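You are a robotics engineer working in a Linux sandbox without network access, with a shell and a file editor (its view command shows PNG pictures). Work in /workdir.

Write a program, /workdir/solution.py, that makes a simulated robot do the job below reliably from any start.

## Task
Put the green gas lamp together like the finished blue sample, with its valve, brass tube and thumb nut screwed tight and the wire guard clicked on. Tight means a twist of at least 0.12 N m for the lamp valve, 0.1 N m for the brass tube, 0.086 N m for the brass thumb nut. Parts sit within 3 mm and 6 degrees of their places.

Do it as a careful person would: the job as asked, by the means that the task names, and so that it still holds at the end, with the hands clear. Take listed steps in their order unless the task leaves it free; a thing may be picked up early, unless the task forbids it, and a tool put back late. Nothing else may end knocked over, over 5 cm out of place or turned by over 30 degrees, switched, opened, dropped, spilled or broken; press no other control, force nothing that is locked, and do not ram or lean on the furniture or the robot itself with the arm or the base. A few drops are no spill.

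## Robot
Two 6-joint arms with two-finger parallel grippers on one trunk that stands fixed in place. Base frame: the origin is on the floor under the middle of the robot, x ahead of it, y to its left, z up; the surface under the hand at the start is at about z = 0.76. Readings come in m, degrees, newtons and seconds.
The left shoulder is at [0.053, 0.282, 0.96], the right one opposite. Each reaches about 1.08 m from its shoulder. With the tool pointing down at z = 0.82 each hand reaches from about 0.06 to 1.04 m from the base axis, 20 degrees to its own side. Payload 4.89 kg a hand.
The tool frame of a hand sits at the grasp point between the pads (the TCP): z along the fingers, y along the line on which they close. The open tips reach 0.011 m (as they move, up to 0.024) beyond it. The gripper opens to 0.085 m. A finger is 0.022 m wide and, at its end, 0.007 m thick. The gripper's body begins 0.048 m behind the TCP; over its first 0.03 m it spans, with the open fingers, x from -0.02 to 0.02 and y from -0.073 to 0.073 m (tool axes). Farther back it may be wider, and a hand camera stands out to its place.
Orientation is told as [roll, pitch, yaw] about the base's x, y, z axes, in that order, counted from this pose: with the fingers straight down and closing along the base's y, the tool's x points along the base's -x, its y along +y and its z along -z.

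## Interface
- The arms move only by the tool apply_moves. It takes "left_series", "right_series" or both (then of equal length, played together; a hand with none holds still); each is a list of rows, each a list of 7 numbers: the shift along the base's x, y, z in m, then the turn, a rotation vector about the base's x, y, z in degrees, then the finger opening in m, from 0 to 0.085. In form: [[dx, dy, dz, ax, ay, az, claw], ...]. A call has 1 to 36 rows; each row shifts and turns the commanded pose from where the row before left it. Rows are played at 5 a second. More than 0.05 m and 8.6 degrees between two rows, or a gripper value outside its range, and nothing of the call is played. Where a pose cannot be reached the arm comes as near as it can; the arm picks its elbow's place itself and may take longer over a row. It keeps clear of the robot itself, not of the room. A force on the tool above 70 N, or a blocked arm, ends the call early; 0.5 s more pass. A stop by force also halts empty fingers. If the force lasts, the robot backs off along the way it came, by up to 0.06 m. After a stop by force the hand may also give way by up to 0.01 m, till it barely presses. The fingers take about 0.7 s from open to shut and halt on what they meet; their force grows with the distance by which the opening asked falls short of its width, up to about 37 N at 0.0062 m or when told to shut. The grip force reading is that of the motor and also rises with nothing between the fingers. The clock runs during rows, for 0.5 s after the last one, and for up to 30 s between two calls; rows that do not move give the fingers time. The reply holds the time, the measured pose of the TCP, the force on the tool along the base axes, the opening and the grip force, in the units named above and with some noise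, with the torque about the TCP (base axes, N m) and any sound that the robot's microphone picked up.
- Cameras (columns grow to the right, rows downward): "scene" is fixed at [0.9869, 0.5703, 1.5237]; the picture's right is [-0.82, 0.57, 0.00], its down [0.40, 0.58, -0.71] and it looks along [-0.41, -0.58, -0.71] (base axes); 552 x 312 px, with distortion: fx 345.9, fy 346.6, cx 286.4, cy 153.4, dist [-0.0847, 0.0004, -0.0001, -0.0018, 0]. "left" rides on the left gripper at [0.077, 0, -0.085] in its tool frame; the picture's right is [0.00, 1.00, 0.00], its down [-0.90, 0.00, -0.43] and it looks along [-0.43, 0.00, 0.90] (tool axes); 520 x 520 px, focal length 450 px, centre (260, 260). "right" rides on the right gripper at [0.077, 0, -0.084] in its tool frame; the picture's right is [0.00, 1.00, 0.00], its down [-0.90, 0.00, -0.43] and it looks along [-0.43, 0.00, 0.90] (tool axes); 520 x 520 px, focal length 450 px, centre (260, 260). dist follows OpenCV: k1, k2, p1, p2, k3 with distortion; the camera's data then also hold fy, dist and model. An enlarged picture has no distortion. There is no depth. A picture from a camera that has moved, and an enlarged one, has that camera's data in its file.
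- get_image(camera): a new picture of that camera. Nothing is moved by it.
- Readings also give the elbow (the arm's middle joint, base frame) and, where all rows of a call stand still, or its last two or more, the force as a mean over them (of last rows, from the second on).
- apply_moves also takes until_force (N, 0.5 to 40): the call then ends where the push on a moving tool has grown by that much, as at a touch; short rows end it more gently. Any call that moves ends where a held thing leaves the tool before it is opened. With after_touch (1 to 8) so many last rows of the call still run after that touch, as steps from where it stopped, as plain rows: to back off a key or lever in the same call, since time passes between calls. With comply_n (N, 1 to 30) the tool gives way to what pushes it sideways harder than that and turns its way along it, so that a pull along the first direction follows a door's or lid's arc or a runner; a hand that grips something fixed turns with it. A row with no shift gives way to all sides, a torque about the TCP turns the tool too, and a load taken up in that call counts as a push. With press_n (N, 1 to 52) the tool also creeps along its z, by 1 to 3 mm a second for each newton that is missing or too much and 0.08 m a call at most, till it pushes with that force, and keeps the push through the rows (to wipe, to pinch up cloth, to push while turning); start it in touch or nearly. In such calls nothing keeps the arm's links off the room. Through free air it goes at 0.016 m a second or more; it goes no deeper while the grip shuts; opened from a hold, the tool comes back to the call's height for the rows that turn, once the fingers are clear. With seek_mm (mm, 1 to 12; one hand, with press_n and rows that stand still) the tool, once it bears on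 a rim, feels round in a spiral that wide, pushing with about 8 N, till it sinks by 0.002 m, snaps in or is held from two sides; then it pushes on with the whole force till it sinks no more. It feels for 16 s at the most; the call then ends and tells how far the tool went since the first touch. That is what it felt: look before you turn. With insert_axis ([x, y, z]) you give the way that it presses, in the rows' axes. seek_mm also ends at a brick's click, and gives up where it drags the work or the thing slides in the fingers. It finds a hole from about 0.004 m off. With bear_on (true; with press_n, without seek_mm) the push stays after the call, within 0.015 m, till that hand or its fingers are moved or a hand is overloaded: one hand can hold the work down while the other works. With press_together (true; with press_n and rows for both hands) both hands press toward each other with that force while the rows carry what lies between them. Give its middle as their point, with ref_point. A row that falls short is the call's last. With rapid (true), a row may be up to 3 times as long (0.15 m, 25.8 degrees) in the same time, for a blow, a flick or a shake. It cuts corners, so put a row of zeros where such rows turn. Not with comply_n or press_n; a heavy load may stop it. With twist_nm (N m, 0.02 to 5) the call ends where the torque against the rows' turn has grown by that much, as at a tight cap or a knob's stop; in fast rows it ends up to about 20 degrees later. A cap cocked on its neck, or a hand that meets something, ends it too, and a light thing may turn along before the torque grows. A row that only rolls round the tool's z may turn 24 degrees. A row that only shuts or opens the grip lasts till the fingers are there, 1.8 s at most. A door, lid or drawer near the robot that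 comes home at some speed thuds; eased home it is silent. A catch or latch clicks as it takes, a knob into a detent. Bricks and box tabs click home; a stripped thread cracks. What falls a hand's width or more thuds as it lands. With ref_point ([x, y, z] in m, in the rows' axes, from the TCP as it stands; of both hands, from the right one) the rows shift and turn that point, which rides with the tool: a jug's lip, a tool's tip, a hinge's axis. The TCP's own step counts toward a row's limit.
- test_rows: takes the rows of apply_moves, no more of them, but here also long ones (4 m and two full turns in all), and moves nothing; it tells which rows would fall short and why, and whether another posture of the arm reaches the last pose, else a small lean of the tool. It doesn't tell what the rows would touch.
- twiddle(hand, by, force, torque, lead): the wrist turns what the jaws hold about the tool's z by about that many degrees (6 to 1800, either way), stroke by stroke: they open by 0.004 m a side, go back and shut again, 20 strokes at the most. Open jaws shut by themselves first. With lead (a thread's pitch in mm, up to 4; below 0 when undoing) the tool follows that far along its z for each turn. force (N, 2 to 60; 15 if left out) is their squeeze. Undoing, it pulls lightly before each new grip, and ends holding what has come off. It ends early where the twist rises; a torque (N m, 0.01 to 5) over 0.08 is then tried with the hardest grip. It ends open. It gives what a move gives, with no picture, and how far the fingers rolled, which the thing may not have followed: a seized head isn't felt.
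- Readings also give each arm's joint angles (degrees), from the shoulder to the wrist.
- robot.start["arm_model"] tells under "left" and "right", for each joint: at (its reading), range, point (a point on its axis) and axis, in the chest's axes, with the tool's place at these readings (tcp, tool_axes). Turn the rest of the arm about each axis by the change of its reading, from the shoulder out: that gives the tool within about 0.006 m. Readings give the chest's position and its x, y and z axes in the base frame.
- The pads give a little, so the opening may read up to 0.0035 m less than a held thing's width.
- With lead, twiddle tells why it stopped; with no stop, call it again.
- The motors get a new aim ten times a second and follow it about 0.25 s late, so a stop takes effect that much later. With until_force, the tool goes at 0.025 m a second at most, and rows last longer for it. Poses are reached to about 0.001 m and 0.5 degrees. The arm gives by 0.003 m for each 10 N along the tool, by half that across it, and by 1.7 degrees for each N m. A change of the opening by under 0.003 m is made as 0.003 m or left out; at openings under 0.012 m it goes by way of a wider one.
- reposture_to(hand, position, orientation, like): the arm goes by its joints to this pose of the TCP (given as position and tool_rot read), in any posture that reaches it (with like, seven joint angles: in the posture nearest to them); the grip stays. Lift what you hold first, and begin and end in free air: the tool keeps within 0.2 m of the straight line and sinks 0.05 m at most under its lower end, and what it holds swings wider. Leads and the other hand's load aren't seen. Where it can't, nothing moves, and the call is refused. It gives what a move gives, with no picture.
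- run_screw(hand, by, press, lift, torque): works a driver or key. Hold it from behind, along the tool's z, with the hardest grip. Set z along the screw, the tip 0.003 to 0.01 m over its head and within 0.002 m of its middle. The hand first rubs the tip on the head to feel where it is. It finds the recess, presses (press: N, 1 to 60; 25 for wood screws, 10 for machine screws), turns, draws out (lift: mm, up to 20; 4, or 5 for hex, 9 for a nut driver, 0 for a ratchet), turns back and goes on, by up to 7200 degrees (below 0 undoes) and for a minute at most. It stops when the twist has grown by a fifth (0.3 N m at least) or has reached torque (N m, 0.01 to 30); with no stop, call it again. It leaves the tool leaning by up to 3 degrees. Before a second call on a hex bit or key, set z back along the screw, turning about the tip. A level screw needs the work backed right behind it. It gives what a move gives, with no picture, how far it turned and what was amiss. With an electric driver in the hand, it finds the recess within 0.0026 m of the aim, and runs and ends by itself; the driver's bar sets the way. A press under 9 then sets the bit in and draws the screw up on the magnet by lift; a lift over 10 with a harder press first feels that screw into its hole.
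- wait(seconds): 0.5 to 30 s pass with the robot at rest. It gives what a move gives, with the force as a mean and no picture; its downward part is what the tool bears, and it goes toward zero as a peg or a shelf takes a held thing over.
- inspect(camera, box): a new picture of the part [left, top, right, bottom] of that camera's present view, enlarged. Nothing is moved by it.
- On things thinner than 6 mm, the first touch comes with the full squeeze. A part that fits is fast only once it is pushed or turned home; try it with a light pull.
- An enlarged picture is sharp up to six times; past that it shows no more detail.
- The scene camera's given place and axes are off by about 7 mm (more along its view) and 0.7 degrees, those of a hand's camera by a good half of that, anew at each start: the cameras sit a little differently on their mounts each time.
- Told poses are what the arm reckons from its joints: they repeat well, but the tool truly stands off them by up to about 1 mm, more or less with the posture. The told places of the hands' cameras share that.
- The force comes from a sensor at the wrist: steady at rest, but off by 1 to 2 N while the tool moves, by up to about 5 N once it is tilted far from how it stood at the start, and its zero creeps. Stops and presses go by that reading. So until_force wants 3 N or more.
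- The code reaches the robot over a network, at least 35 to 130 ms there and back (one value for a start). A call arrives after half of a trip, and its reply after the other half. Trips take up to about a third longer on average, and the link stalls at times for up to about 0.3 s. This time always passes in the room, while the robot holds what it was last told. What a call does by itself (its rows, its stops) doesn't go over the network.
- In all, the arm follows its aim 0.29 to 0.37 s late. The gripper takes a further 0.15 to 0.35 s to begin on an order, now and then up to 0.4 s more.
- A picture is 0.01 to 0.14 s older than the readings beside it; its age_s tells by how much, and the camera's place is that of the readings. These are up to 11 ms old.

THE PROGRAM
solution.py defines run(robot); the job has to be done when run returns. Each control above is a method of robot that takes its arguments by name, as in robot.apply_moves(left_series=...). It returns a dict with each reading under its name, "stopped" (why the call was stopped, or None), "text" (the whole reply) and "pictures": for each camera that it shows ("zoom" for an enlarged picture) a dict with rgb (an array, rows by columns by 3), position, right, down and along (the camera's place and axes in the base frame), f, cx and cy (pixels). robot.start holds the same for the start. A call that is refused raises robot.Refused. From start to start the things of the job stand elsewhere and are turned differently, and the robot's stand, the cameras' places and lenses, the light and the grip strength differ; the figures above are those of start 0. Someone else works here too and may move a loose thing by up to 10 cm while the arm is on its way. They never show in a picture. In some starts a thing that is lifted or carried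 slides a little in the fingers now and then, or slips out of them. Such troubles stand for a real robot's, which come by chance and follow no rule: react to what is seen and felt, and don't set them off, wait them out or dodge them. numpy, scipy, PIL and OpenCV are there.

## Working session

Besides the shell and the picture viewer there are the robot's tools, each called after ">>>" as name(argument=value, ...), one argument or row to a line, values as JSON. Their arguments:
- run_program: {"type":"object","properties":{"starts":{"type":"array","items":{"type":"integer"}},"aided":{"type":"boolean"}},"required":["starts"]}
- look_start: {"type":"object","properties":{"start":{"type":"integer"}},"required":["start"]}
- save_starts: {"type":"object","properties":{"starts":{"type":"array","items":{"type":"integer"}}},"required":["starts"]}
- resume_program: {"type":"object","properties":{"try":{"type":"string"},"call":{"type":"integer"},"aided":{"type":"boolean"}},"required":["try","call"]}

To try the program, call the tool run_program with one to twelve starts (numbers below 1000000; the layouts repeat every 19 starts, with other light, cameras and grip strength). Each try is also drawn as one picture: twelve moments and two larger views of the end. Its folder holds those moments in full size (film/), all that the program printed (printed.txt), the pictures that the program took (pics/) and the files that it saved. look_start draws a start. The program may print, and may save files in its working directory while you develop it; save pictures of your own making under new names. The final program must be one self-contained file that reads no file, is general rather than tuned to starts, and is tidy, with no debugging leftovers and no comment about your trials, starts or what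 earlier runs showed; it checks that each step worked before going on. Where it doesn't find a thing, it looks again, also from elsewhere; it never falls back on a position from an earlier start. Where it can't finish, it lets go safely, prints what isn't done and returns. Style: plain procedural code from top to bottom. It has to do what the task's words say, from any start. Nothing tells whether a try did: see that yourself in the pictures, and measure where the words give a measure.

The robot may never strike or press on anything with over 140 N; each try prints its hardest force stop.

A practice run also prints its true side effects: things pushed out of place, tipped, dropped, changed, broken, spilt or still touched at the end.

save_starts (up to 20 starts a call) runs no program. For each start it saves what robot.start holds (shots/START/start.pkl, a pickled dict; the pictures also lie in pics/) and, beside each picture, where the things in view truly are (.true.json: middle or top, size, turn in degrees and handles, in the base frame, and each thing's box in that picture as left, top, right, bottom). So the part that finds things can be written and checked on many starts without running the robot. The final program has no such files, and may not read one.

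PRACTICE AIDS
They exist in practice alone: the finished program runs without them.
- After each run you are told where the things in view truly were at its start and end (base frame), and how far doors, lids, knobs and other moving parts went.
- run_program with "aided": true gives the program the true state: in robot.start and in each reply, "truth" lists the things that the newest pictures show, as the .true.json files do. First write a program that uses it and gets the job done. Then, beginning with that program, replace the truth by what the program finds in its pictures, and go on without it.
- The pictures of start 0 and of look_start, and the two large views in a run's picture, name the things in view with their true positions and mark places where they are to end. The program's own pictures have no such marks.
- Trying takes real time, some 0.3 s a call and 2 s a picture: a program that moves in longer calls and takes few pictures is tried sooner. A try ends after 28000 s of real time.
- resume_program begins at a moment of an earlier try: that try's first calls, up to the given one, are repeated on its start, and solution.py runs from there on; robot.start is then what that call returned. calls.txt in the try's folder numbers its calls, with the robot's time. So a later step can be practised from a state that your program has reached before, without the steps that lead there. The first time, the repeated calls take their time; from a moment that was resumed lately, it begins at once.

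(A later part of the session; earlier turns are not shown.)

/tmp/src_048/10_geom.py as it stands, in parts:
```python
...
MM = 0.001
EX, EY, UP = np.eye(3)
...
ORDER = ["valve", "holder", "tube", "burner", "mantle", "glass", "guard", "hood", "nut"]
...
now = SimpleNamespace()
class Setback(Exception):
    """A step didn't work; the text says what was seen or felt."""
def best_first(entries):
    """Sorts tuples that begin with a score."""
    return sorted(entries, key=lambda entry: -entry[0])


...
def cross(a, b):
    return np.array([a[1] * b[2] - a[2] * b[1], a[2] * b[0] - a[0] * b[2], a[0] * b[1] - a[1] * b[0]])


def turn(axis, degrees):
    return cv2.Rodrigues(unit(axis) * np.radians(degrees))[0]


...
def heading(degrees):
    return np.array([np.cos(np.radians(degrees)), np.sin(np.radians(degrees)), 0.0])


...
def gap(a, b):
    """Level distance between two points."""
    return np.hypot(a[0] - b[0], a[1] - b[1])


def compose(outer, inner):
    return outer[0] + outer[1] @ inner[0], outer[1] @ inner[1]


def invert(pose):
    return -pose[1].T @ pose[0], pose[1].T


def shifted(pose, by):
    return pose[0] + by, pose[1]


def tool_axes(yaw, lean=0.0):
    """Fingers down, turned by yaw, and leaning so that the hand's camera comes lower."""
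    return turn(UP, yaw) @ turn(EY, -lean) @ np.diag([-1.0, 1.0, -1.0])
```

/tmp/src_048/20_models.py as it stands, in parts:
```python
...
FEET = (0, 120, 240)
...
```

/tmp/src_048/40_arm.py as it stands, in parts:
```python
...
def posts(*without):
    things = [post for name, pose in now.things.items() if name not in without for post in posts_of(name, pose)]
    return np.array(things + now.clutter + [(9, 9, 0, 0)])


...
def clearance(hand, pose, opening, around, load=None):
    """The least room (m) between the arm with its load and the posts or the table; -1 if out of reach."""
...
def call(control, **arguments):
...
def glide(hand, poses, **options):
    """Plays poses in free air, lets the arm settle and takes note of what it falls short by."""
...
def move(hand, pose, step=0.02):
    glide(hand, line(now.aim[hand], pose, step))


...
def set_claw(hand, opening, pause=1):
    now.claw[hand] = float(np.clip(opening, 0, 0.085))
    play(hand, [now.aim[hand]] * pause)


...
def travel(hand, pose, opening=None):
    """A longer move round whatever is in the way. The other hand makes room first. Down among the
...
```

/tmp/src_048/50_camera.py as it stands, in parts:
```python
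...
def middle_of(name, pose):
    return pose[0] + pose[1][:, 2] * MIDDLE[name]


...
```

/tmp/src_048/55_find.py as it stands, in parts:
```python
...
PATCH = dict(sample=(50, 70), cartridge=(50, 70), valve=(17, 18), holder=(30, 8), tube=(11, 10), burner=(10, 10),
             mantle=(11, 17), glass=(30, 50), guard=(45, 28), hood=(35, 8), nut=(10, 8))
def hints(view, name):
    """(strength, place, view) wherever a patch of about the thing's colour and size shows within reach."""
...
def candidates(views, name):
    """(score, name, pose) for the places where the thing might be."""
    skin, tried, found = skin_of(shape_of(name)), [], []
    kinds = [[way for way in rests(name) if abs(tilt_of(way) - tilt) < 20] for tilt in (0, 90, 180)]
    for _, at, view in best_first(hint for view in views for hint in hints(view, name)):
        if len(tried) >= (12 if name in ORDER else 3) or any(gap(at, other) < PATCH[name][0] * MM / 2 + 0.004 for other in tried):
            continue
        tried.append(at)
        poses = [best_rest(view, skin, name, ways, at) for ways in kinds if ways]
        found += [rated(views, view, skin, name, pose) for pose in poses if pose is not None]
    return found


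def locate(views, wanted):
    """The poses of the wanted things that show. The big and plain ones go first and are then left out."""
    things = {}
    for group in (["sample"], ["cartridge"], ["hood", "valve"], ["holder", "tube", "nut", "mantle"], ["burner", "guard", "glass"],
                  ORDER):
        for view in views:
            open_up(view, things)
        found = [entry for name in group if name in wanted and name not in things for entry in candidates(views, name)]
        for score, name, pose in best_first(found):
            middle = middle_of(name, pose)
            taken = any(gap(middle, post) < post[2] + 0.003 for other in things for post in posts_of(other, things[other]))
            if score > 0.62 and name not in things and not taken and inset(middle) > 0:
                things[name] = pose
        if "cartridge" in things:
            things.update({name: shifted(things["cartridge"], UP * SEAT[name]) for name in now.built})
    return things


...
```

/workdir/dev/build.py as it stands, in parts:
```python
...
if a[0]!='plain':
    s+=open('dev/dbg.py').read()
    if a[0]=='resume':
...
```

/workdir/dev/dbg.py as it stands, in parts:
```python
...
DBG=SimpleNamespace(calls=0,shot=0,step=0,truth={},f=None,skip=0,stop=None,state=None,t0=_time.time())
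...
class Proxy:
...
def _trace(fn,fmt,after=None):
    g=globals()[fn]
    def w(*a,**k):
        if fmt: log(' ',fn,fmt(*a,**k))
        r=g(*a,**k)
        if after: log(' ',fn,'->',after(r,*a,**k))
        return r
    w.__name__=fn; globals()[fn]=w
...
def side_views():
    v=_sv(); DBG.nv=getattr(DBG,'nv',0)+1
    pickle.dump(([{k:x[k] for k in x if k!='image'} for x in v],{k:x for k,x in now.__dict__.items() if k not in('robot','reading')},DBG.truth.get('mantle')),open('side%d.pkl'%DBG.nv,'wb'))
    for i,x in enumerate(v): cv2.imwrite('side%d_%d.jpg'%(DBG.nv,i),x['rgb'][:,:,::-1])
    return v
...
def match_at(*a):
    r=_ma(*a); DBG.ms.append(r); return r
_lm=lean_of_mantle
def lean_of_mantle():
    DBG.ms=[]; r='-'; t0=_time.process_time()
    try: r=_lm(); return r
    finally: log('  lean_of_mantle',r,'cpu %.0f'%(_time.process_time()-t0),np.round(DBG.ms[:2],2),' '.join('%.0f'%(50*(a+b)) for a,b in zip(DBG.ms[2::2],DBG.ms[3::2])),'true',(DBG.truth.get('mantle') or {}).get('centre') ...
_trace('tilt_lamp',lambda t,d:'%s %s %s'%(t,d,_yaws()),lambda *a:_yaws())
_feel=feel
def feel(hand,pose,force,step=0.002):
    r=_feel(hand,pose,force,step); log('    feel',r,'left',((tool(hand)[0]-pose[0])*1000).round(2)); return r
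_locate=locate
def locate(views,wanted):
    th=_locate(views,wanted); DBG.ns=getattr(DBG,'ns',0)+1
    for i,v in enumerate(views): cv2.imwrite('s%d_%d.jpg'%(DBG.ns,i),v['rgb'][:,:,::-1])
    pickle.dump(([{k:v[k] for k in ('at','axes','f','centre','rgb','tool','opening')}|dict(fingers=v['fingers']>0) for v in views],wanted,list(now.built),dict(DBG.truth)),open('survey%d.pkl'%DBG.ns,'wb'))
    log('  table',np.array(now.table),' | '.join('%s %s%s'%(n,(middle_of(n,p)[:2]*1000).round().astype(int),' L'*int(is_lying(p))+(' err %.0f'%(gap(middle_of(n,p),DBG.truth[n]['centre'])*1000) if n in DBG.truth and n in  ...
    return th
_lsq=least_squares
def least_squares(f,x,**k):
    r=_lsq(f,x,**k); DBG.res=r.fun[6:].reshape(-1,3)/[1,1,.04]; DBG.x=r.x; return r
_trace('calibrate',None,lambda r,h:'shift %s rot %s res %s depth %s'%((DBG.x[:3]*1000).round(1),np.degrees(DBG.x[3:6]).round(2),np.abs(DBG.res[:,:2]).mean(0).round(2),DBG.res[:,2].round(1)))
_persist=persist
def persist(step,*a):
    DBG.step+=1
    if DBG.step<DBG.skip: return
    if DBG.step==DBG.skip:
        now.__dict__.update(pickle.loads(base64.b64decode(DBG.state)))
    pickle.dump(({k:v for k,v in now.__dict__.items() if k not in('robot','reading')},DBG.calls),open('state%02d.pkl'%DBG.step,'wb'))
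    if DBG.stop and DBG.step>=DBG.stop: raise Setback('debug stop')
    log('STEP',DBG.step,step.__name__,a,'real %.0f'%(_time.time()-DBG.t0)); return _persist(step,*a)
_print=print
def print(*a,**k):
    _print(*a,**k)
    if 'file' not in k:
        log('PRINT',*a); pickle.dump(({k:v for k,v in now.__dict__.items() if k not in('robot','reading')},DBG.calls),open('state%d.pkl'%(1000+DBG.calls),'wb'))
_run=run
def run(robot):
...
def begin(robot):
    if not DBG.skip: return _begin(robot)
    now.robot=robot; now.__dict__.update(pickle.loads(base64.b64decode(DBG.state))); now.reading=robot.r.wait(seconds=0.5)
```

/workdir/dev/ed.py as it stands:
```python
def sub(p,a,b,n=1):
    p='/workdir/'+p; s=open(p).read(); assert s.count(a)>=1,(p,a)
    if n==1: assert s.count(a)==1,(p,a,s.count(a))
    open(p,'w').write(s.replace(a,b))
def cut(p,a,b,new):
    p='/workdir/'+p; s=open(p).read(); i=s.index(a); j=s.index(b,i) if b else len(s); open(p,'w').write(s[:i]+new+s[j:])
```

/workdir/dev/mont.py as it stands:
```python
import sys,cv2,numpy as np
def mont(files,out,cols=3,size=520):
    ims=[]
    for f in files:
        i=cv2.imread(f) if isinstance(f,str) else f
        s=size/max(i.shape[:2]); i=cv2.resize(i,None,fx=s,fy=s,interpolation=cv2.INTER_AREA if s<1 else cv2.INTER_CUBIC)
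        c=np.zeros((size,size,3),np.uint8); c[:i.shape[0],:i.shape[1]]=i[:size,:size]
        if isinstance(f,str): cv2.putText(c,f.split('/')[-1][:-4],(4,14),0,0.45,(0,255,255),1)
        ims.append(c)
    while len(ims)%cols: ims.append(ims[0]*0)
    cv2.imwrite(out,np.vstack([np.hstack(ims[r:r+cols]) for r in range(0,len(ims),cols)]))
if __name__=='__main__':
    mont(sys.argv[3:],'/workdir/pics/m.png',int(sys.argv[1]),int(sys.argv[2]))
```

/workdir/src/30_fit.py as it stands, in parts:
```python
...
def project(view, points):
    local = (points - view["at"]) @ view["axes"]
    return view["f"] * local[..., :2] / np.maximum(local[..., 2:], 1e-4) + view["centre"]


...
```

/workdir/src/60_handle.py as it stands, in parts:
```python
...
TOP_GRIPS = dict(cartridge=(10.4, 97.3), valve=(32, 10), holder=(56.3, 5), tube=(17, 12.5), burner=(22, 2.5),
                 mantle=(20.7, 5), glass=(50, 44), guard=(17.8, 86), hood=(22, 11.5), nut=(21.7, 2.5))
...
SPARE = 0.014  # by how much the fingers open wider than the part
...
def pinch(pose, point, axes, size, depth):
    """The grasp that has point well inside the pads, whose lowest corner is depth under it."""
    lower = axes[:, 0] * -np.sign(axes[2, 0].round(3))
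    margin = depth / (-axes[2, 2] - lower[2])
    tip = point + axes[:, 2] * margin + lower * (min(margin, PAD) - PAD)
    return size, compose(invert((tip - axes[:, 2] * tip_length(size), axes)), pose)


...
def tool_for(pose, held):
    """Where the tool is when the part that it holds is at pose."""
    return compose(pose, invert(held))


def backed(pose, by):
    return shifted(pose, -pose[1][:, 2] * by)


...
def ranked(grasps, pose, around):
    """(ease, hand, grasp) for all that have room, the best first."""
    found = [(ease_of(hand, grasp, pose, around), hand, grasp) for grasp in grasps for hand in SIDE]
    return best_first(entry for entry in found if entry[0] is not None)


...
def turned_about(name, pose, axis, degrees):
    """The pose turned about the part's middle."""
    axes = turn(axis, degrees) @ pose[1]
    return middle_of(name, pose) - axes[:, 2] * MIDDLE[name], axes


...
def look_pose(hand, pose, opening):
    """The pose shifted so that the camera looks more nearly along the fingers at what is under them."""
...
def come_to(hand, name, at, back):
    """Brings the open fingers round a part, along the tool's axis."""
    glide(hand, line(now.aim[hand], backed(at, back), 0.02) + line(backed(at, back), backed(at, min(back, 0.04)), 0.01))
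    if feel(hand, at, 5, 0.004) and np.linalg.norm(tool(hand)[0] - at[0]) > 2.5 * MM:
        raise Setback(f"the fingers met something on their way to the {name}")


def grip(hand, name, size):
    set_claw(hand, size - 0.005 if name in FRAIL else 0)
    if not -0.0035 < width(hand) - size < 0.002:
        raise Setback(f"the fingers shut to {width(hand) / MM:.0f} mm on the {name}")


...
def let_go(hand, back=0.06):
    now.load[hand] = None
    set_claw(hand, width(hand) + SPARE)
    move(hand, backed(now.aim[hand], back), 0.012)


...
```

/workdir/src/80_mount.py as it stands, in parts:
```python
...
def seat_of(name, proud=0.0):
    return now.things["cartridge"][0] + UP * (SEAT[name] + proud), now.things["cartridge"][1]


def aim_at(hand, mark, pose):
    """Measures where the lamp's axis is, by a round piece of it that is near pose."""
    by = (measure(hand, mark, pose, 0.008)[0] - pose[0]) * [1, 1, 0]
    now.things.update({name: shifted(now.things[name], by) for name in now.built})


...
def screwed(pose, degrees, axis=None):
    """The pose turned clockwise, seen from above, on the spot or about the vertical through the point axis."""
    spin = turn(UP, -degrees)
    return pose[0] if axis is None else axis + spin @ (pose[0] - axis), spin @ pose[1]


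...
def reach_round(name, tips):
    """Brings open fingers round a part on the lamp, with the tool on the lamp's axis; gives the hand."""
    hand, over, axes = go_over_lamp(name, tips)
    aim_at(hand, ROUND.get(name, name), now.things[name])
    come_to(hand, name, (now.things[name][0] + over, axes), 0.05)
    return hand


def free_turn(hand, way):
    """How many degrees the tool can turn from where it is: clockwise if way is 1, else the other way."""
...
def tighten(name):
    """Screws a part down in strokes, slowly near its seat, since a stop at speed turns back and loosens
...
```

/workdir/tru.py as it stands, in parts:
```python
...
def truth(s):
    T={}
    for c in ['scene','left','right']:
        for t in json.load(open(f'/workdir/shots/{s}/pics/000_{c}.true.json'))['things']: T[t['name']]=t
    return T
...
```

View /workdir/pics/m.png

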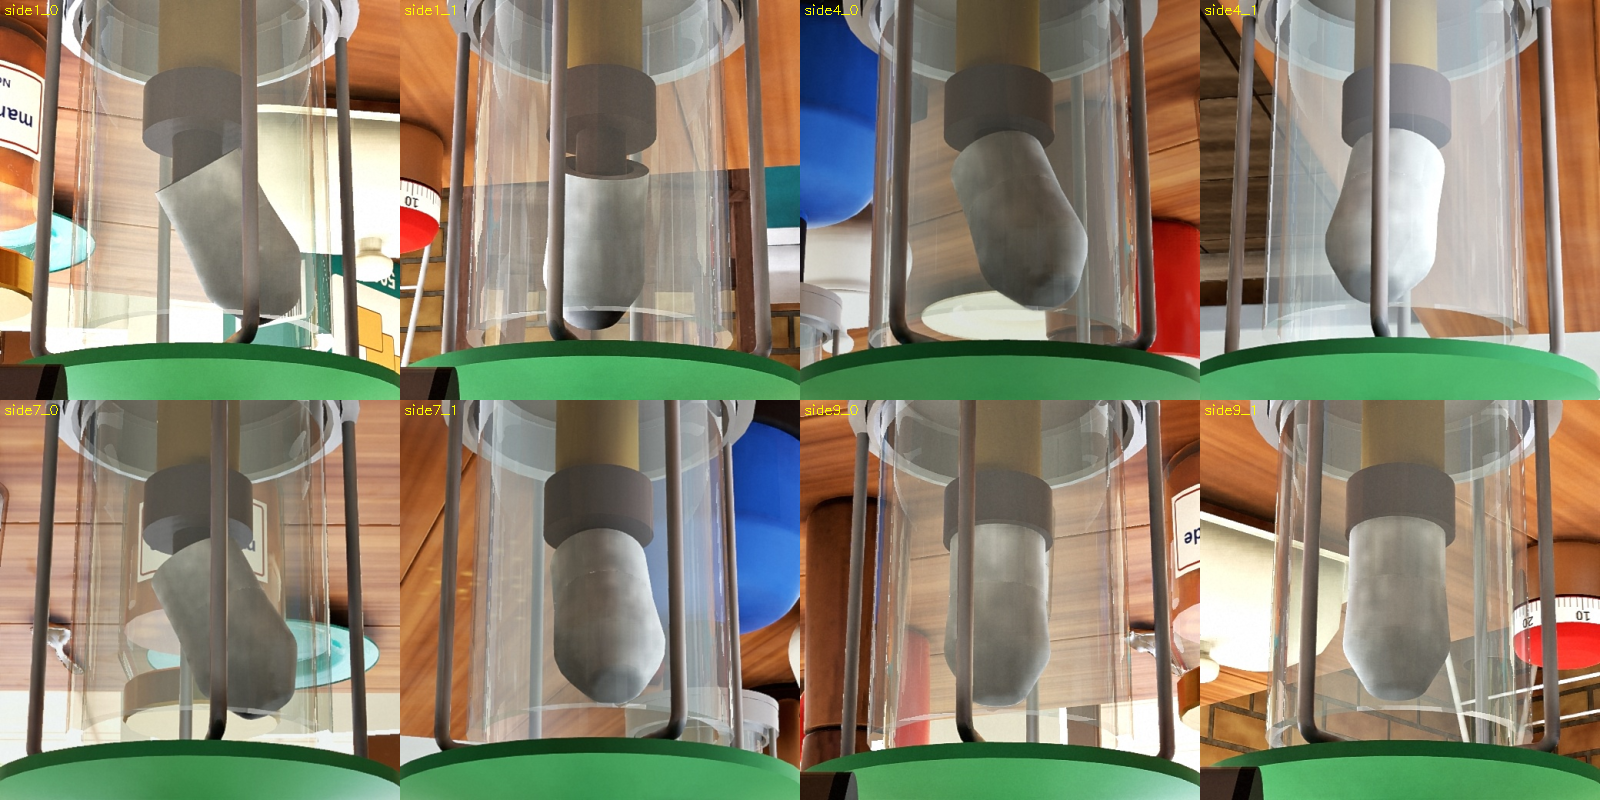

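```bash
cd /workdir && cat > exp/tilt.py <<'E'

def peek(what):
    now.robot.get_image(camera='scene'); now.robot.get_image(camera=DBG.hand); T=DBG.truth
    c=np.array(T['hood']['centre']); r=call('wait',seconds=0.5)
    _print(what,'hood',T['hood']['centre'],T['hood']['tilt'],'mantle',T.get('mantle',{}).get('centre'),T.get('mantle',{}).get('tilt'),'F',r[DBG.hand+'_ft_force'],[l for l in r['text'].split('\n') if 'heard' in l])
def hold_lamp(toward,degrees,square=False):
    (foot, axes), nut, beside_lamp = now.things["cartridge"], seat_of("nut"), posts(*now.built)
    angle = max(range(0, 360, 60), key=lambda angle: axes @ heading(angle) @ toward)
    way, size = axes @ heading(angle), TOP_GRIPS["nut"][0] * MM
    def arc_for(held):
        pivot = now.things["cartridge"][0] + way * (0.09 if angle in FEET else 0.056), np.eye(3)
        start = compose(invert(pivot), tool_for(seat_of("nut"), held))
        return [compose((pivot[0], turn(cross(UP, way), by)), start) for by in range(degrees + 1)]
    def has_room(hand, held):
        arc = arc_for(held)
        return min(clearance(hand, pose, size, beside_lamp) for pose in arc) > 0.01 and (not square or abs(arc[0][1][:,1]@way)<0.2)
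    grasps = [pinch(nut, nut[0] + UP * 0.006, tool_axes(yaw, lean), size, 0.011) for yaw in range(-180, 180, 15) for lean in (-40, -20, 0, 20, 40)]
    hand, held = next(((hand, held) for _, hand, (_, held) in ranked(grasps, nut, posts("nut")) if has_room(hand, held)), (None, None))
    travel(hand, look_pose(hand, backed(arc_for(held)[0], 0.06), size + SPARE), size + SPARE)
    aim_at(hand, "nut", nut); arc = arc_for(held); come_to(hand, "nut", arc[0], 0.06); grip(hand, "nut", size); DBG.hand=hand
    _print(hand,'angle',angle,'way',way.round(2),'y',arc[0][1][:,1].round(2),'z',arc[0][1][:,2].round(2))
    return hand,arc
def run(robot):
    robot=Proxy(robot); begin(robot); lean=heading(75)
    if MODE=='static':
        hand,arc=hold_lamp(-lean,30); peek('0')
        for k in range(0,30,5): glide(hand,arc[k+1:k+6]); peek(k+5)
        glide(hand,arc[::-1]); peek('back'); let_go(hand); peek('end')
    if MODE=='tap':
        for deg in (2,3,4,6):
            hand,arc=hold_lamp(lean,deg,True); glide(hand,arc); peek(deg)
            set_claw(hand,0.04); _print(now.sounds); peek('dropped'); move(hand, backed(now.aim[hand], 0.06), 0.012)
            if DBG.truth['mantle']['tilt']<5: break
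E
(cat exp/tilt.py; echo "MODE='static'") > /tmp/x.py; python3 dev/build.py resume runs/050_start69 24 extra=/tmp/x.py; sed -n 328,332p runs/050_start69/calls.txt; sed -n 462,470p runs/050_start69/calls.txt
```

```text
resume at call 463
2086 lines
328 888.6 s apply_moves
329 888.6 s inspect
330 889.7 s wait
331 891.5 s apply_moves
332 898.0 s apply_moves
462 1229.4 s apply_moves
463 1231.5 s apply_moves
464 1231.6 s inspect
465 1237.8 s apply_moves
466 1237.9 s inspect
467 1242.0 s apply_moves
468 1242.1 s inspect
469 1254.0 s apply_moves
470 1254.1 s inspect
```

>>> resume_program(
  try="runs/050_start69",
  call=464,
  aided=true,
)

```text
start 69: the program crashed; ended at 1274 s after 39 calls; force stops 0; side effects: none; picture: runs/051_start69/film.png
truly, at the start (base frame, m): green gas cartridge middle [0.715, -0.04, 0.811], turned 84.0 degrees; glass holder middle [0.662, 0.252, 0.767], turned 45.0 degrees; clay burner middle [0.653, -0.378, 0.77], turned 53.0 degrees; gas mantle middle [0.829, -0.048, 0.776], turned -119.0 degrees; lamp glass middle [0.84, 0.123, 0.799], turned 19.0 degrees; green lamp hood middle [0.672, 0.136, 0.771], turned -77.0 degrees; lamp valve middle [0.721, -0.3, 0.774], turned 145.0 degrees; brass tube middle [0.656, -0.191, 0.768], turned 126.0 degrees; wire guard middle [0.805, 0.263, 0.786], turned 60.0 degrees; brass thumb nut middle [0.721, -0.191, 0.766], turned -53.0 degrees; dial middle [0.92, 0.32, 0.808], turned to 0.0 degrees (shut 0.0, open 355.0); kitchen timer middle [0.92, 0.32, 0.777], turned -110.0 degrees; finished blue gas lamp middle [0.86, -0.29, 0.887], turned -90.0 degrees
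truly, at the end (base frame, m): green gas cartridge middle [0.695, -0.051, 0.811], turned 86.0 degrees; glass holder middle [0.71, -0.052, 0.898], turned 19.0 degrees; clay burner middle [0.71, -0.052, 0.93], turned 90.0 degrees; gas mantle middle [0.709, -0.046, 0.95], turned 11.0 degrees; lamp glass middle [0.709, -0.052, 0.932], turned 79.0 degrees; green lamp hood middle [0.714, 0.124, 0.771], turned -79.0 degrees; lamp valve middle [0.711, -0.046, 0.878], turned 170.0 degrees; brass tube middle [0.71, -0.052, 0.911], turned -12.0 degrees; wire guard middle [0.71, -0.052, 0.952], turned 144.0 degrees; brass thumb nut middle [0.71, -0.052, 1.009], turned -178.0 degrees; finished blue gas lamp middle [0.86, -0.29, 0.887], turned -90.0 degrees; marmalade jar middle [1.03, -0.05, 0.822], turned -90.0 degrees; pepper mill middle [1.02, -0.25, 0.85], turned 90.0 degrees; salt shaker middle [1.04, -0.17, 0.804], turned 90.0 degrees
truly, parts that move: dial turns from 0 (shut) to 355 (open) degrees: 0 at the start, 0 to 0 on the way, 0 at the end
right angle 180 way [-0.56 -0.83  0.  ] y [-0.26  0.97  0.  ] z [ 0.  0. -1.]
0 hood [0.714, 0.124, 0.771] 0 mantle [0.732, -0.032, 0.949] 37 F [-0.3, 0.0, -0.6] []
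5 hood [0.714, 0.124, 0.771] 0 mantle [0.722, -0.045, 0.953] 33 F [0.7, 1.8, -3.6] []
10 hood [0.714, 0.124, 0.771] 0 mantle [0.709, -0.062, 0.957] 31 F [-1.2, 1.3, -10.8] []
15 hood [0.714, 0.124, 0.771] 0 mantle [0.698, -0.077, 0.959] 26 F [-0.6, 0.9, -8.0] []
20 hood [0.714, 0.124, 0.771] 0 mantle [0.688, -0.091, 0.96] 20 F [-1.6, 2.2, -4.8] []
25 hood [0.714, 0.124, 0.771] 0 mantle [0.678, -0.106, 0.96] 17 F [-3.3, 2.4, 0.7] []
30 hood [0.714, 0.124, 0.771] 0 mantle [0.671, -0.116, 0.958] 14 F [-2.3, 0.5, 9.6] []
back hood [0.714, 0.124, 0.771] 0 mantle [0.709, -0.046, 0.95] 25 F [-1.7, -1.9, 13.9] []
Traceback (most recent call last):
  File "solution.py", line 2079, in run
    glide(hand,arc[::-1]); peek('back'); let_go(hand); peek('end')
                                         ~~~~~~^^^^^^
  File "solution.py", line 1155, in let_go
    move(hand, backed(now.aim[hand], back), 0.012)
    ~~~~^^^^^^^^^^^^^^^^^^^^^^^^^^^^^^^^^^^^^^^^^^
  File "solution.py", line 512, in move
    glide(hand, line(now.aim[hand], pose, step))
    ~~~~~^^^^^^^^^^^^^^^^^^^^^^^^^^^^^^^^^^^^^^^
  File "solution.py", line 507, in glide
    raise Setback(f"the {hand} hand fell {off / MM:.0f} mm short")
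<run_path>.Setback: the right hand fell 11 mm short
```

```bash
cd /workdir && (cat exp/tilt.py; echo "MODE='tap'") > /tmp/x.py; python3 dev/build.py resume runs/050_start69 24 extra=/tmp/x.py
```

```text
resume at call 463
2086 lines
```

>>> resume_program(
  try="runs/050_start69",
  call=464,
  aided=true,
)

```text
start 69: the program ran to its end; ended at 1246 s after 15 calls; force stops 0; side effects: none; picture: runs/052_start69/film.png
truly, at the start (base frame, m): green gas cartridge middle [0.715, -0.04, 0.811], turned 84.0 degrees; glass holder middle [0.662, 0.252, 0.767], turned 45.0 degrees; clay burner middle [0.653, -0.378, 0.77], turned 53.0 degrees; gas mantle middle [0.829, -0.048, 0.776], turned -119.0 degrees; lamp glass middle [0.84, 0.123, 0.799], turned 19.0 degrees; green lamp hood middle [0.672, 0.136, 0.771], turned -77.0 degrees; lamp valve middle [0.721, -0.3, 0.774], turned 145.0 degrees; brass tube middle [0.656, -0.191, 0.768], turned 126.0 degrees; wire guard middle [0.805, 0.263, 0.786], turned 60.0 degrees; brass thumb nut middle [0.721, -0.191, 0.766], turned -53.0 degrees; dial middle [0.92, 0.32, 0.808], turned to 0.0 degrees (shut 0.0, open 355.0); kitchen timer middle [0.92, 0.32, 0.777], turned -110.0 degrees; finished blue gas lamp middle [0.86, -0.29, 0.887], turned -90.0 degrees
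truly, at the end (base frame, m): green gas cartridge middle [0.715, -0.04, 0.811], turned 84.0 degrees; glass holder middle [0.73, -0.041, 0.898], turned 19.0 degrees; clay burner middle [0.73, -0.042, 0.93], turned 94.0 degrees; gas mantle middle [0.73, -0.042, 0.946], turned 17.0 degrees; lamp glass middle [0.73, -0.04, 0.932], turned 76.0 degrees; green lamp hood middle [0.714, 0.124, 0.771], turned -79.0 degrees; lamp valve middle [0.731, -0.035, 0.878], turned 169.0 degrees; brass tube middle [0.73, -0.041, 0.911], turned -12.0 degrees; wire guard middle [0.73, -0.041, 0.95], turned 145.0 degrees; brass thumb nut middle [0.73, -0.041, 1.008], turned -176.0 degrees; finished blue gas lamp middle [0.86, -0.29, 0.887], turned -90.0 degrees; marmalade jar middle [1.03, -0.05, 0.822], turned -90.0 degrees; pepper mill middle [1.02, -0.25, 0.85], turned 90.0 degrees; salt shaker middle [1.04, -0.17, 0.804], turned 90.0 degrees
truly, parts that move: dial turns from 0 (shut) to 355 (open) degrees: 0 at the start, 0 to 0 on the way, 0 at the end
right angle 0 way [0.56 0.83 0.  ] y [-0.71  0.71  0.  ] z [ 0.  0. -1.]
2 hood [0.714, 0.124, 0.771] 0 mantle [0.735, -0.027, 0.952] 39 F [-2.6, -1.1, -0.6] []
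[]
dropped hood [0.714, 0.124, 0.771] 0 mantle [0.73, -0.042, 0.946] 0 F [-0.2, 1.1, -0.3] []
```

```bash
cd /workdir; cat > /tmp/e3.py <<'E'
from ed import *
cut('src/85_mantle.py','def lean_of_mantle',None,'''def lean_of_mantle():
    """The level direction in which the mantle leans; None if it sits straight."""
    views, seat = side_views(), seat_of("mantle")
    leans = [(way, shifted(turned_about("mantle", seat, cross(UP, way), tilt), (way * tilt / 4 + UP * 3.5) * MM))
             for way in map(heading, range(0, 360, 20)) for tilt in (26, 36)]
    match, way = best_first((sum(match_at(view, "mantle", pose) for view in views) / 2, way) for way, pose in [(None, seat)] + leans)[0]
    if match < 0.3:
        raise Setback("the mantle doesn't show on the burner")
    return way


def rock_lamp(way, degrees):
    """Tips the lamp a little by its nut and lets it rock back between the opened fingers."""
    hand = reach_round("nut", TOP_GRIPS["nut"][1] * MM)
    foot, axes = now.things["cartridge"]
    edge = foot + way * max([0.057] + [0.09 * axes @ heading(angle) @ way for angle in FEET])
    along, across = way @ now.aim[hand][1][:, :2]
    square = np.clip(np.degrees(np.arctan(across / along)), -free_turn(hand, -1), free_turn(hand, 1))
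    move(hand, screwed(now.aim[hand], square))
    grip(hand, "nut", TOP_GRIPS["nut"][0] * MM)
    move(hand, compose((edge, turn(cross(UP, way), degrees)), shifted(now.aim[hand], -edge)), 0.004)
    let_go(hand)


def straighten_mantle():
    """A mantle that leans drops back on its seat when the lamp rocks."""
    for degrees in (2, 2, 3, 3):
        way = lean_of_mantle()
        if way is None:
            return
        rock_lamp(way, degrees)
        tighten("nut")
    raise Setback("the mantle leans on the glass")
''')
sub('dev/dbg.py',"_trace('tilt_lamp',","_trace('rock_lamp',")
E
PYTHONPATH=dev python3 /tmp/e3.py; cat dev/sv.py; grep -n "table \[" runs/050_start69/log.txt | cut -c1-110
```

```text
"""sv.py FILES... : replays survey pickles through locate()"""
import sys,pickle,glob,time
for f in sorted(glob.glob('/workdir/src/*.py')): exec(open(f).read())
np.set_printoptions(precision=3,suppress=True,linewidth=200)
def load(f):
    views,wanted,built,T=pickle.load(open(f,'rb'))
    now.built=built; now.load={h:None for h in SIDE}
    for v in views:
        v['fingers']=v['fingers'].astype(np.float32); v['screened']=np.zeros((520,520),np.float32); v['image']=np.log(v['rgb'].astype(np.float32)+30); v['hues']=hues_of(v)
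    return views,wanted,T
if __name__=='__main__':
  _rated=rated; LOG=[]
  def rated(*a): r=_rated(*a); LOG.append(r); return r
  show=[a[5:] for a in sys.argv if a.startswith('show=')]
  for f in [a for a in sys.argv[1:] if a.endswith('pkl')]:
    views,wanted,T=load(f); now.table=find_table(views); LOG.clear(); t0=time.time()
    things=locate(views,wanted); out=[]
    for name in wanted:
        if name in show:
            for e in LOG:
                if e[1]==name: print('   ',name,'%.2f'%e[0],middle_of(name,e[2]),'tilt %.0f head %.0f'%(tilt_of(e[2]),np.degrees(np.arctan2(e[2][1][1,2],e[2][1][0,2]))))
            print('   true',T.get(name))
        if name not in things: out.append(name+' MISSING'); continue
        p=things[name]; sc=[e[0] for e in LOG if e[2] is p]; sc=sc[0] if sc else 0
        other=max([e[0] for e in LOG if e[1]==name and (gap(middle_of(name,e[2]),middle_of(name,p))>.02 or abs(tilt_of(e[2])-tilt_of(p))>20)]+[0])
        o='%s %.2f/%.2f'%(name[:4],sc,other)
        if name in T and name in ORDER:
            t=T[name]
            if gap(middle_of(name,p),t['centre'])>.014: o+=' OFF%d'%(gap(middle_of(name,p),t['centre'])*1000)
            if (20<t['tilt']<160)!=is_lying(p) or (t['tilt']>160)!=(tilt_of(p)>160): o+=' TILT'
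            if 20<t['tilt']<160:
                e=(np.degrees(np.arctan2(p[1][1,2],p[1][0,2]))-t['yaw']+(90 if name=='valve' else 0)+180)%360-180
                if abs(e)>6: o+=' HEAD%d'%e
        out.append(o)
    print(f[5:],'%.0fs'%(time.time()-t0),' | '.join(out))
123:[553 1450.7]   table [ 0.59   1.155 -0.66   0.395] sample [ 845 -290] | cartridge [712 -49] | valve [712 -
127:[567 1497.9]   table [ 0.59   1.155 -0.67   0.395] sample [ 845 -289]
128:[576 1523.1]   table [ 0.59   1.155 -0.78   0.395] sample [ 845 -290]
129:[585 1550.0]   table [ 0.59   1.155 -0.785  0.395] sample [ 845 -290]
132:[595 1580.0]   table [ 0.59   1.155 -0.495  0.395] sample [713 -48]
133:[604 1604.8]   table [ 0.585  1.155 -0.785  0.395] sample [ 845 -290] | cartridge [711 -49] | valve [711 -
137:[618 1655.8]   table [ 0.59   1.155 -0.59   0.395] sample [ 845 -290] | cartridge [712 -49] | valve [712 -
141:[632 1709.1]   table [ 0.59   1.155 -0.675  0.395] sample [ 844 -289]
142:[641 1735.4]   table [ 0.59   1.155 -0.675  0.395] sample [ 844 -289] | cartridge [711 -48] | valve [711 -
```

```bash
cd /workdir && python3 dev/sv.py runs/050_start69/survey{1,2,4,5,8}.pkl show=sample show=cartridge | cut -c1-200; python3 dev/mont.py 4 400 runs/050_start69/s2_*.jpg runs/050_start69/s5_*.jpg
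```

```text
    sample 0.83 [ 0.845 -0.29   0.858] tilt 0 head 0
    sample 0.47 [ 1.035 -0.262  0.858] tilt 0 head 0
    sample 0.67 [ 0.711 -0.049  0.858] tilt 0 head 0
   true {'name': 'finished blue gas lamp', 'centre': [0.86, -0.29, 0.887], 'size': [0.16, 0.146, 0.255], 'yaw': -90.0, 'tilt': 0, 'foot_top_z': [0.76, 1.015]}
    cartridge 0.84 [ 0.711 -0.049  0.858] tilt 0 head 0
    cartridge 0.84 [ 0.712 -0.049  0.858] tilt 0 head 0
   true {'name': 'green gas cartridge', 'centre': [0.696, -0.048, 0.811], 'size': [0.16, 0.146, 0.103], 'yaw': 86.0, 'tilt': 0, 'foot_top_z': [0.76, 0.863]}
050_start69/survey1.pkl 14s samp 0.83/0.67 | cart 0.00/0.00
    sample 0.84 [ 0.845 -0.289  0.858] tilt 0 head 0
    sample 0.64 [ 1.025 -0.397  0.858] tilt 0 head 0
    sample 0.58 [ 1.035 -0.319  0.858] tilt 0 head 0
   true {'name': 'finished blue gas lamp', 'centre': [0.86, -0.29, 0.887], 'size': [0.16, 0.146, 0.255], 'yaw': -90.0, 'tilt': 0, 'foot_top_z': [0.76, 1.015]}
   true {'name': 'green gas cartridge', 'centre': [0.696, -0.048, 0.811], 'size': [0.16, 0.146, 0.103], 'yaw': 86.0, 'tilt': 0, 'foot_top_z': [0.76, 0.863]}
050_start69/survey2.pkl 8s samp 0.84/0.64 | cartridge MISSING
    sample 0.86 [ 0.844 -0.29   0.858] tilt 0 head 0
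    sample 0.86 [ 0.845 -0.29   0.858] tilt 0 head 0
    sample 0.54 [ 1.014 -0.295  0.858] tilt 0 head 0
   true {'name': 'finished blue gas lamp', 'centre': [0.86, -0.29, 0.887], 'size': [0.16, 0.146, 0.255], 'yaw': -90.0, 'tilt': 0, 'foot_top_z': [0.76, 1.015]}
   true {'name': 'green gas cartridge', 'centre': [0.696, -0.048, 0.811], 'size': [0.16, 0.146, 0.103], 'yaw': 86.0, 'tilt': 0, 'foot_top_z': [0.76, 0.863]}
050_start69/survey4.pkl 8s samp 0.86/0.54 | cartridge MISSING
    sample 0.66 [ 1.023 -0.296  0.858] tilt 0 head 0
    sample 0.67 [ 0.713 -0.048  0.858] tilt 0 head 0
   true {'name': 'finished blue gas lamp', 'centre': [0.86, -0.29, 0.887], 'size': [0.16, 0.146, 0.255], 'yaw': -90.0, 'tilt': 0, 'foot_top_z': [0.76, 1.015]}
   true {'name': 'green gas cartridge', 'centre': [0.696, -0.048, 0.811], 'size': [0.16, 0.146, 0.103], 'yaw': 86.0, 'tilt': 0, 'foot_top_z': [0.76, 0.863]}
050_start69/survey5.pkl 5s samp 0.67/0.66 | cartridge MISSING
    sample 0.83 [ 0.844 -0.289  0.858] tilt 0 head 0
    sample 0.62 [ 1.005 -0.318  0.858] tilt 0 head 0
    sample 0.68 [ 0.708 -0.047  0.858] tilt 0 head 0
   true {'name': 'finished blue gas lamp', 'centre': [0.86, -0.29, 0.887], 'size': [0.16, 0.146, 0.255], 'yaw': -90.0, 'tilt': 0, 'foot_top_z': [0.76, 1.015]}
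   true {'name': 'green gas cartridge', 'centre': [0.696, -0.048, 0.811], 'size': [0.16, 0.146, 0.103], 'yaw': 86.0, 'tilt': 0, 'foot_top_z': [0.76, 0.863]}
050_start69/survey8.pkl 6s samp 0.83/0.68 | cartridge MISSING
```

View /workdir/pics/m.png

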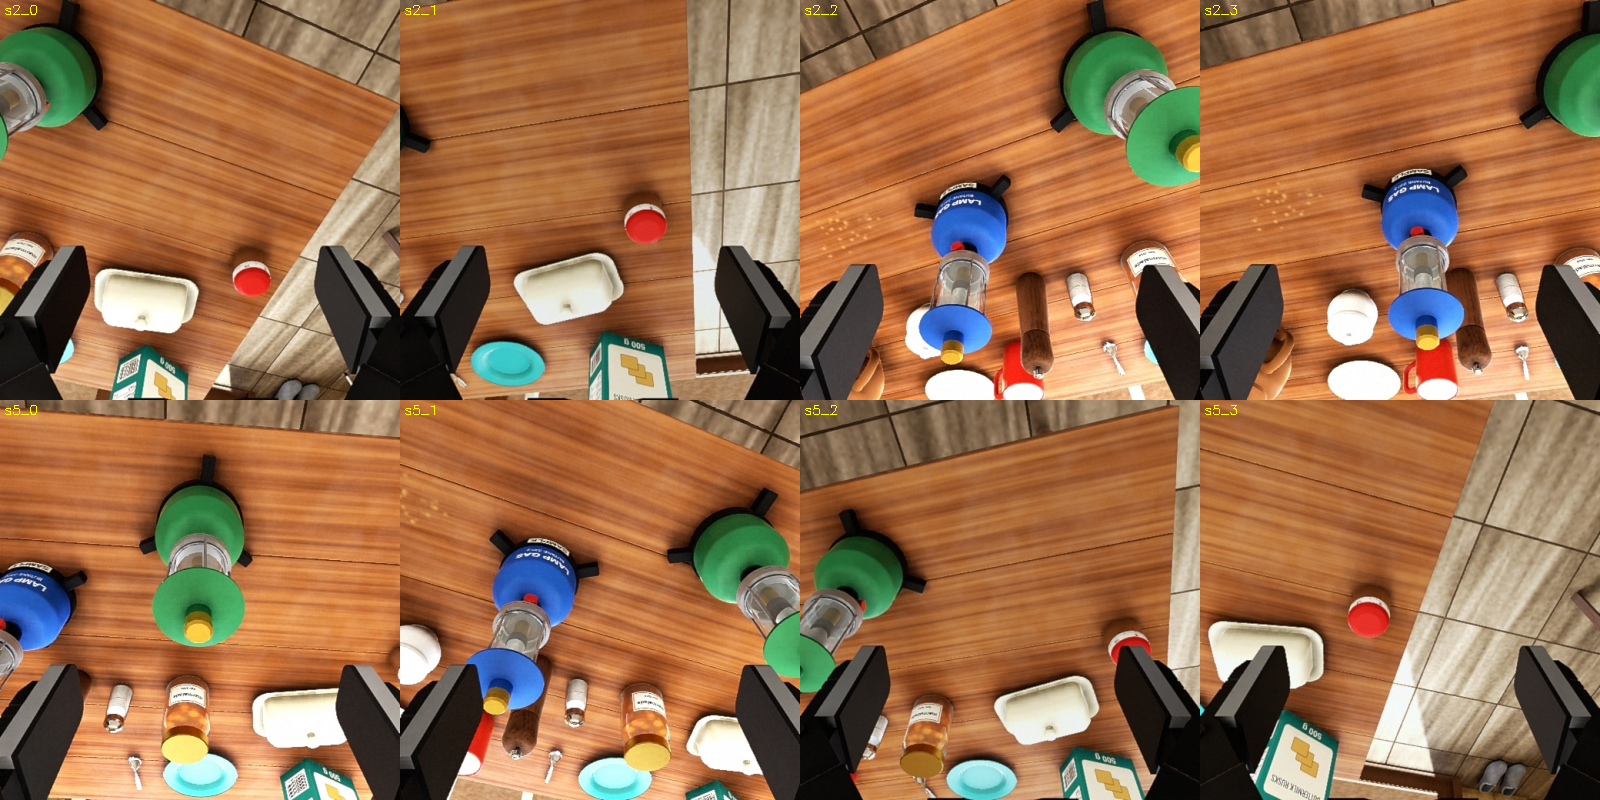

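```bash
cd /workdir && cat > /tmp/e4.py <<'E'
from ed import *
sub('src/55_find.py','''    for _, at, view in best_first(hint for view in views for hint in hints(view, name)):
        if len(tried) >= (12 if name in ORDER else 3) or any(gap(at, other) < PATCH[name][0] * MM / 2 + 0.004 for other in tried):
''','''    places = [hint for view in views for hint in hints(view, name)]
    if name in now.things and name not in ORDER:
        middle = middle_of(name, now.things[name])
        places.append((1.0, middle * [1, 1, 0], min(views, key=lambda view: np.abs(project(view, middle) - 260).max())))
    for _, at, view in best_first(places):
        if len(tried) >= (12 if name in ORDER else 6) or any(gap(at, other) < PATCH[name][0] * MM / 2 + 0.004 for other in tried):
''')
sub('src/55_find.py','''            if score > 0.62 and name not in things''','''            if score > (0.73 if name == "sample" else 0.62) and name not in things''')
sub('dev/sv.py',"now.built=built;","now.built=built; now.things={};")
E
PYTHONPATH=dev python3 /tmp/e4.py; (python3 dev/sv.py runs/050_start69/survey{1,2,3,4,5,6,7,8,9}.pkl | cut -c1-200) & (python3 dev/sv.py runs/048_start{70,71,72,73,74,75,76,77,78,79,80}/survey1.pkl | cut -c1-220); wait
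```

```text
050_start69/survey1.pkl 57s samp 0.83/0.67 | cart 0.00/0.50
050_start69/survey2.pkl 27s samp 0.84/0.64 | cart 0.00/0.00
050_start69/survey3.pkl 47s samp 0.85/0.59 | cart 0.00/0.42
050_start69/survey4.pkl 40s samp 0.86/0.57 | cart 0.00/0.46
050_start69/survey5.pkl 40s sample MISSING | cart 0.00/0.52
050_start69/survey6.pkl 59s samp 0.85/0.68 | cart 0.00/0.52
050_start69/survey7.pkl 46s samp 0.82/0.67 | cart 0.00/0.53
050_start69/survey8.pkl 39s samp 0.83/0.68 | cart 0.00/0.00
050_start69/survey9.pkl 54s samp 0.86/0.69 | cart 0.00/0.46
048_start70/survey1.pkl 89s samp 0.83/0.56 | cart 0.00/0.57 | valv 0.80/0.67 | hold 0.91/0.85 | tube 0.77/0.64 | burn 0.79/0.70 | mant 0.84/0.72 | glas 0.74/0.60 | guar 0.87/0.49 | hood 0.95/0.77 | nut 0.78/0.72
048_start71/survey1.pkl 65s samp 0.82/0.55 | cart 0.00/0.57 | valv 0.85/0.64 | hold 0.92/0.81 | tube 0.79/0.65 | burn 0.82/0.72 | mant 0.89/0.75 | glas 0.80/0.52 | guar 0.86/0.57 | hood 0.95/0.74 | nut 0.78/0.71
048_start72/survey1.pkl 75s samp 0.83/0.55 | cart 0.00/0.53 | valv 0.79/0.67 | hold 0.88/0.83 | tube 0.79/0.62 | burn 0.81/0.67 | mant 0.84/0.66 | glas 0.79/0.53 | guard MISSING | hood 0.94/0.89 | nut 0.78/0.70
048_start73/survey1.pkl 64s samp 0.80/0.63 | cart 0.00/0.55 | valv 0.84/0.68 | hold 0.91/0.81 | tube 0.81/0.69 | burn 0.77/0.64 | mant 0.91/0.77 | glas 0.81/0.55 | guar 0.63/0.47 OFF34 HEAD175 | hood 0.94/0.79 | nut 0.80
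048_start74/survey1.pkl 65s samp 0.82/0.56 | cart 0.00/0.59 | valv 0.86/0.71 | hold 0.89/0.86 | tube 0.76/0.66 | burn 0.83/0.69 | mant 0.82/0.68 | glas 0.79/0.55 | guar 0.88/0.45 | hood 0.94/0.78 | nut 0.80/0.73
048_start75/survey1.pkl 63s samp 0.81/0.00 | cart 0.00/0.51 | valv 0.80/0.64 OFF14 | hold 0.90/0.81 | tube 0.77/0.64 | burn 0.76/0.62 | mant 0.85/0.65 | glas 0.73/0.51 | guar 0.90/0.55 | hood 0.93/0.88 | nut 0.77/0.70
048_start76/survey1.pkl 31s samp 0.82/0.51 | cart 0.00/0.55 | valv 0.80/0.64 | hold 0.89/0.81 | tube 0.77/0.70 | burn 0.84/0.67 | mant 0.83/0.70 | glas 0.79/0.58 | guar 0.88/0.54 | hood 0.92/0.74 | nut 0.79/0.75
048_start77/survey1.pkl 27s samp 0.83/0.49 | cart 0.00/0.57 | valv 0.85/0.70 | hold 0.93/0.83 | tube 0.83/0.68 | burn 0.79/0.67 | mant 0.90/0.74 | glas 0.80/0.54 | guar 0.90/0.46 | hood 0.95/0.80 | nut 0.80/0.71
048_start78/survey1.pkl 29s samp 0.82/0.49 | cart 0.00/0.57 | valv 0.84/0.64 | hold 0.89/0.88 | tube 0.77/0.67 | burn 0.75/0.68 | mant 0.79/0.70 | glas 0.80/0.49 | guar 0.88/0.43 | hood 0.93/0.77 | nut 0.80/0.73
048_start79/survey1.pkl 33s samp 0.83/0.55 | cart 0.00/0.56 | valv 0.85/0.67 | hold 0.92/0.89 | tube 0.80/0.66 | burn 0.82/0.71 | mant 0.85/0.69 | glas 0.80/0.56 | guar 0.88/0.51 | hood 0.94/0.83 | nut 0.78/0.69
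048_start80/survey1.pkl 31s samp 0.83/0.55 | cart 0.00/0.57 | valv 0.83/0.68 | hold 0.88/0.84 | tube 0.82/0.68 | burn 0.83/0.70 | mant 0.82/0.67 | glas 0.79/0.54 | guar 0.88/0.53 | hood 0.95/0.74 | nut 0.77/0.70
```

```bash
cd /workdir && for s in 72 73; do grep "table \[" runs/048_start$s/log.txt | sed 's/.*table \[[^]]*\]//' | grep -o "guard[^|]*" | tr '\n' ';'; echo; done; python3 dev/sv.py runs/048_start7{2,3}/survey1.pkl show=guard | grep -v samp | cut -c1-200; python3 dev/mont.py 4 400 runs/048_start72/s1_*.jpg runs/048_start73/s1_*.jpg
```

```text
guard [730 194] L err 2;guard [731 194] L err 2;
guard [752 255] L err 35;guard [752 252] L err 32;guard [742 224] L err 2;
    guard 0.40 [1.038 0.17  0.815] tilt 0 head -46
    guard 0.39 [1.03  0.121 0.786] tilt 97 head -79
    guard 0.38 [ 1.035 -0.454  0.815] tilt 0 head 54
    guard 0.41 [ 1.069 -0.462  0.786] tilt 97 head -8
    guard 0.42 [0.672 0.114 0.815] tilt 0 head 81
    guard 0.34 [0.663 0.155 0.786] tilt 97 head 99
    guard 0.49 [0.756 0.2   0.815] tilt 0 head -21
    guard 0.56 [0.76  0.195 0.786] tilt 98 head -9
    guard 0.45 [ 1.023 -0.097  0.815] tilt 0 head 38
    guard 0.39 [ 0.974 -0.082  0.786] tilt 97 head -139
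    guard 0.28 [ 0.833 -0.213  0.815] tilt 0 head -9
    guard 0.31 [ 0.825 -0.236  0.786] tilt 98 head -100
    guard 0.40 [1.038 0.17  0.815] tilt 0 head -46
    guard 0.39 [1.03  0.121 0.786] tilt 97 head -79
    guard 0.38 [ 1.035 -0.454  0.815] tilt 0 head 54
    guard 0.41 [ 1.069 -0.462  0.786] tilt 97 head -8
    guard 0.49 [0.756 0.2   0.815] tilt 0 head -21
    guard 0.56 [0.76  0.195 0.786] tilt 98 head -9
    guard 0.45 [ 1.023 -0.097  0.815] tilt 0 head 38
    guard 0.39 [ 0.974 -0.082  0.786] tilt 97 head -139
    guard 0.28 [ 0.833 -0.213  0.815] tilt 0 head -9
    guard 0.31 [ 0.825 -0.236  0.786] tilt 98 head -100
   true {'name': 'wire guard', 'centre': [0.728, 0.193, 0.786], 'size': [0.064, 0.064, 0.114], 'yaw': 177.0, 'tilt': 97, 'foot_top_z': [0.746, 0.825]}
    guard 0.43 [0.71  0.113 0.815] tilt 0 head -90
    guard 0.35 [0.695 0.149 0.786] tilt 97 head 100
    guard 0.47 [0.745 0.253 0.815] tilt 0 head 134
    guard 0.63 [0.752 0.255 0.786] tilt 97 head 70
    guard 0.23 [ 0.64  -0.307  0.815] tilt 0 head -151
    guard 0.27 [ 0.86  -0.258  0.786] tilt 97 head 100
   true {'name': 'wire guard', 'centre': [0.742, 0.222, 0.786], 'size': [0.064, 0.064, 0.114], 'yaw': -106.0, 'tilt': 97, 'foot_top_z': [0.746, 0.825]}
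```

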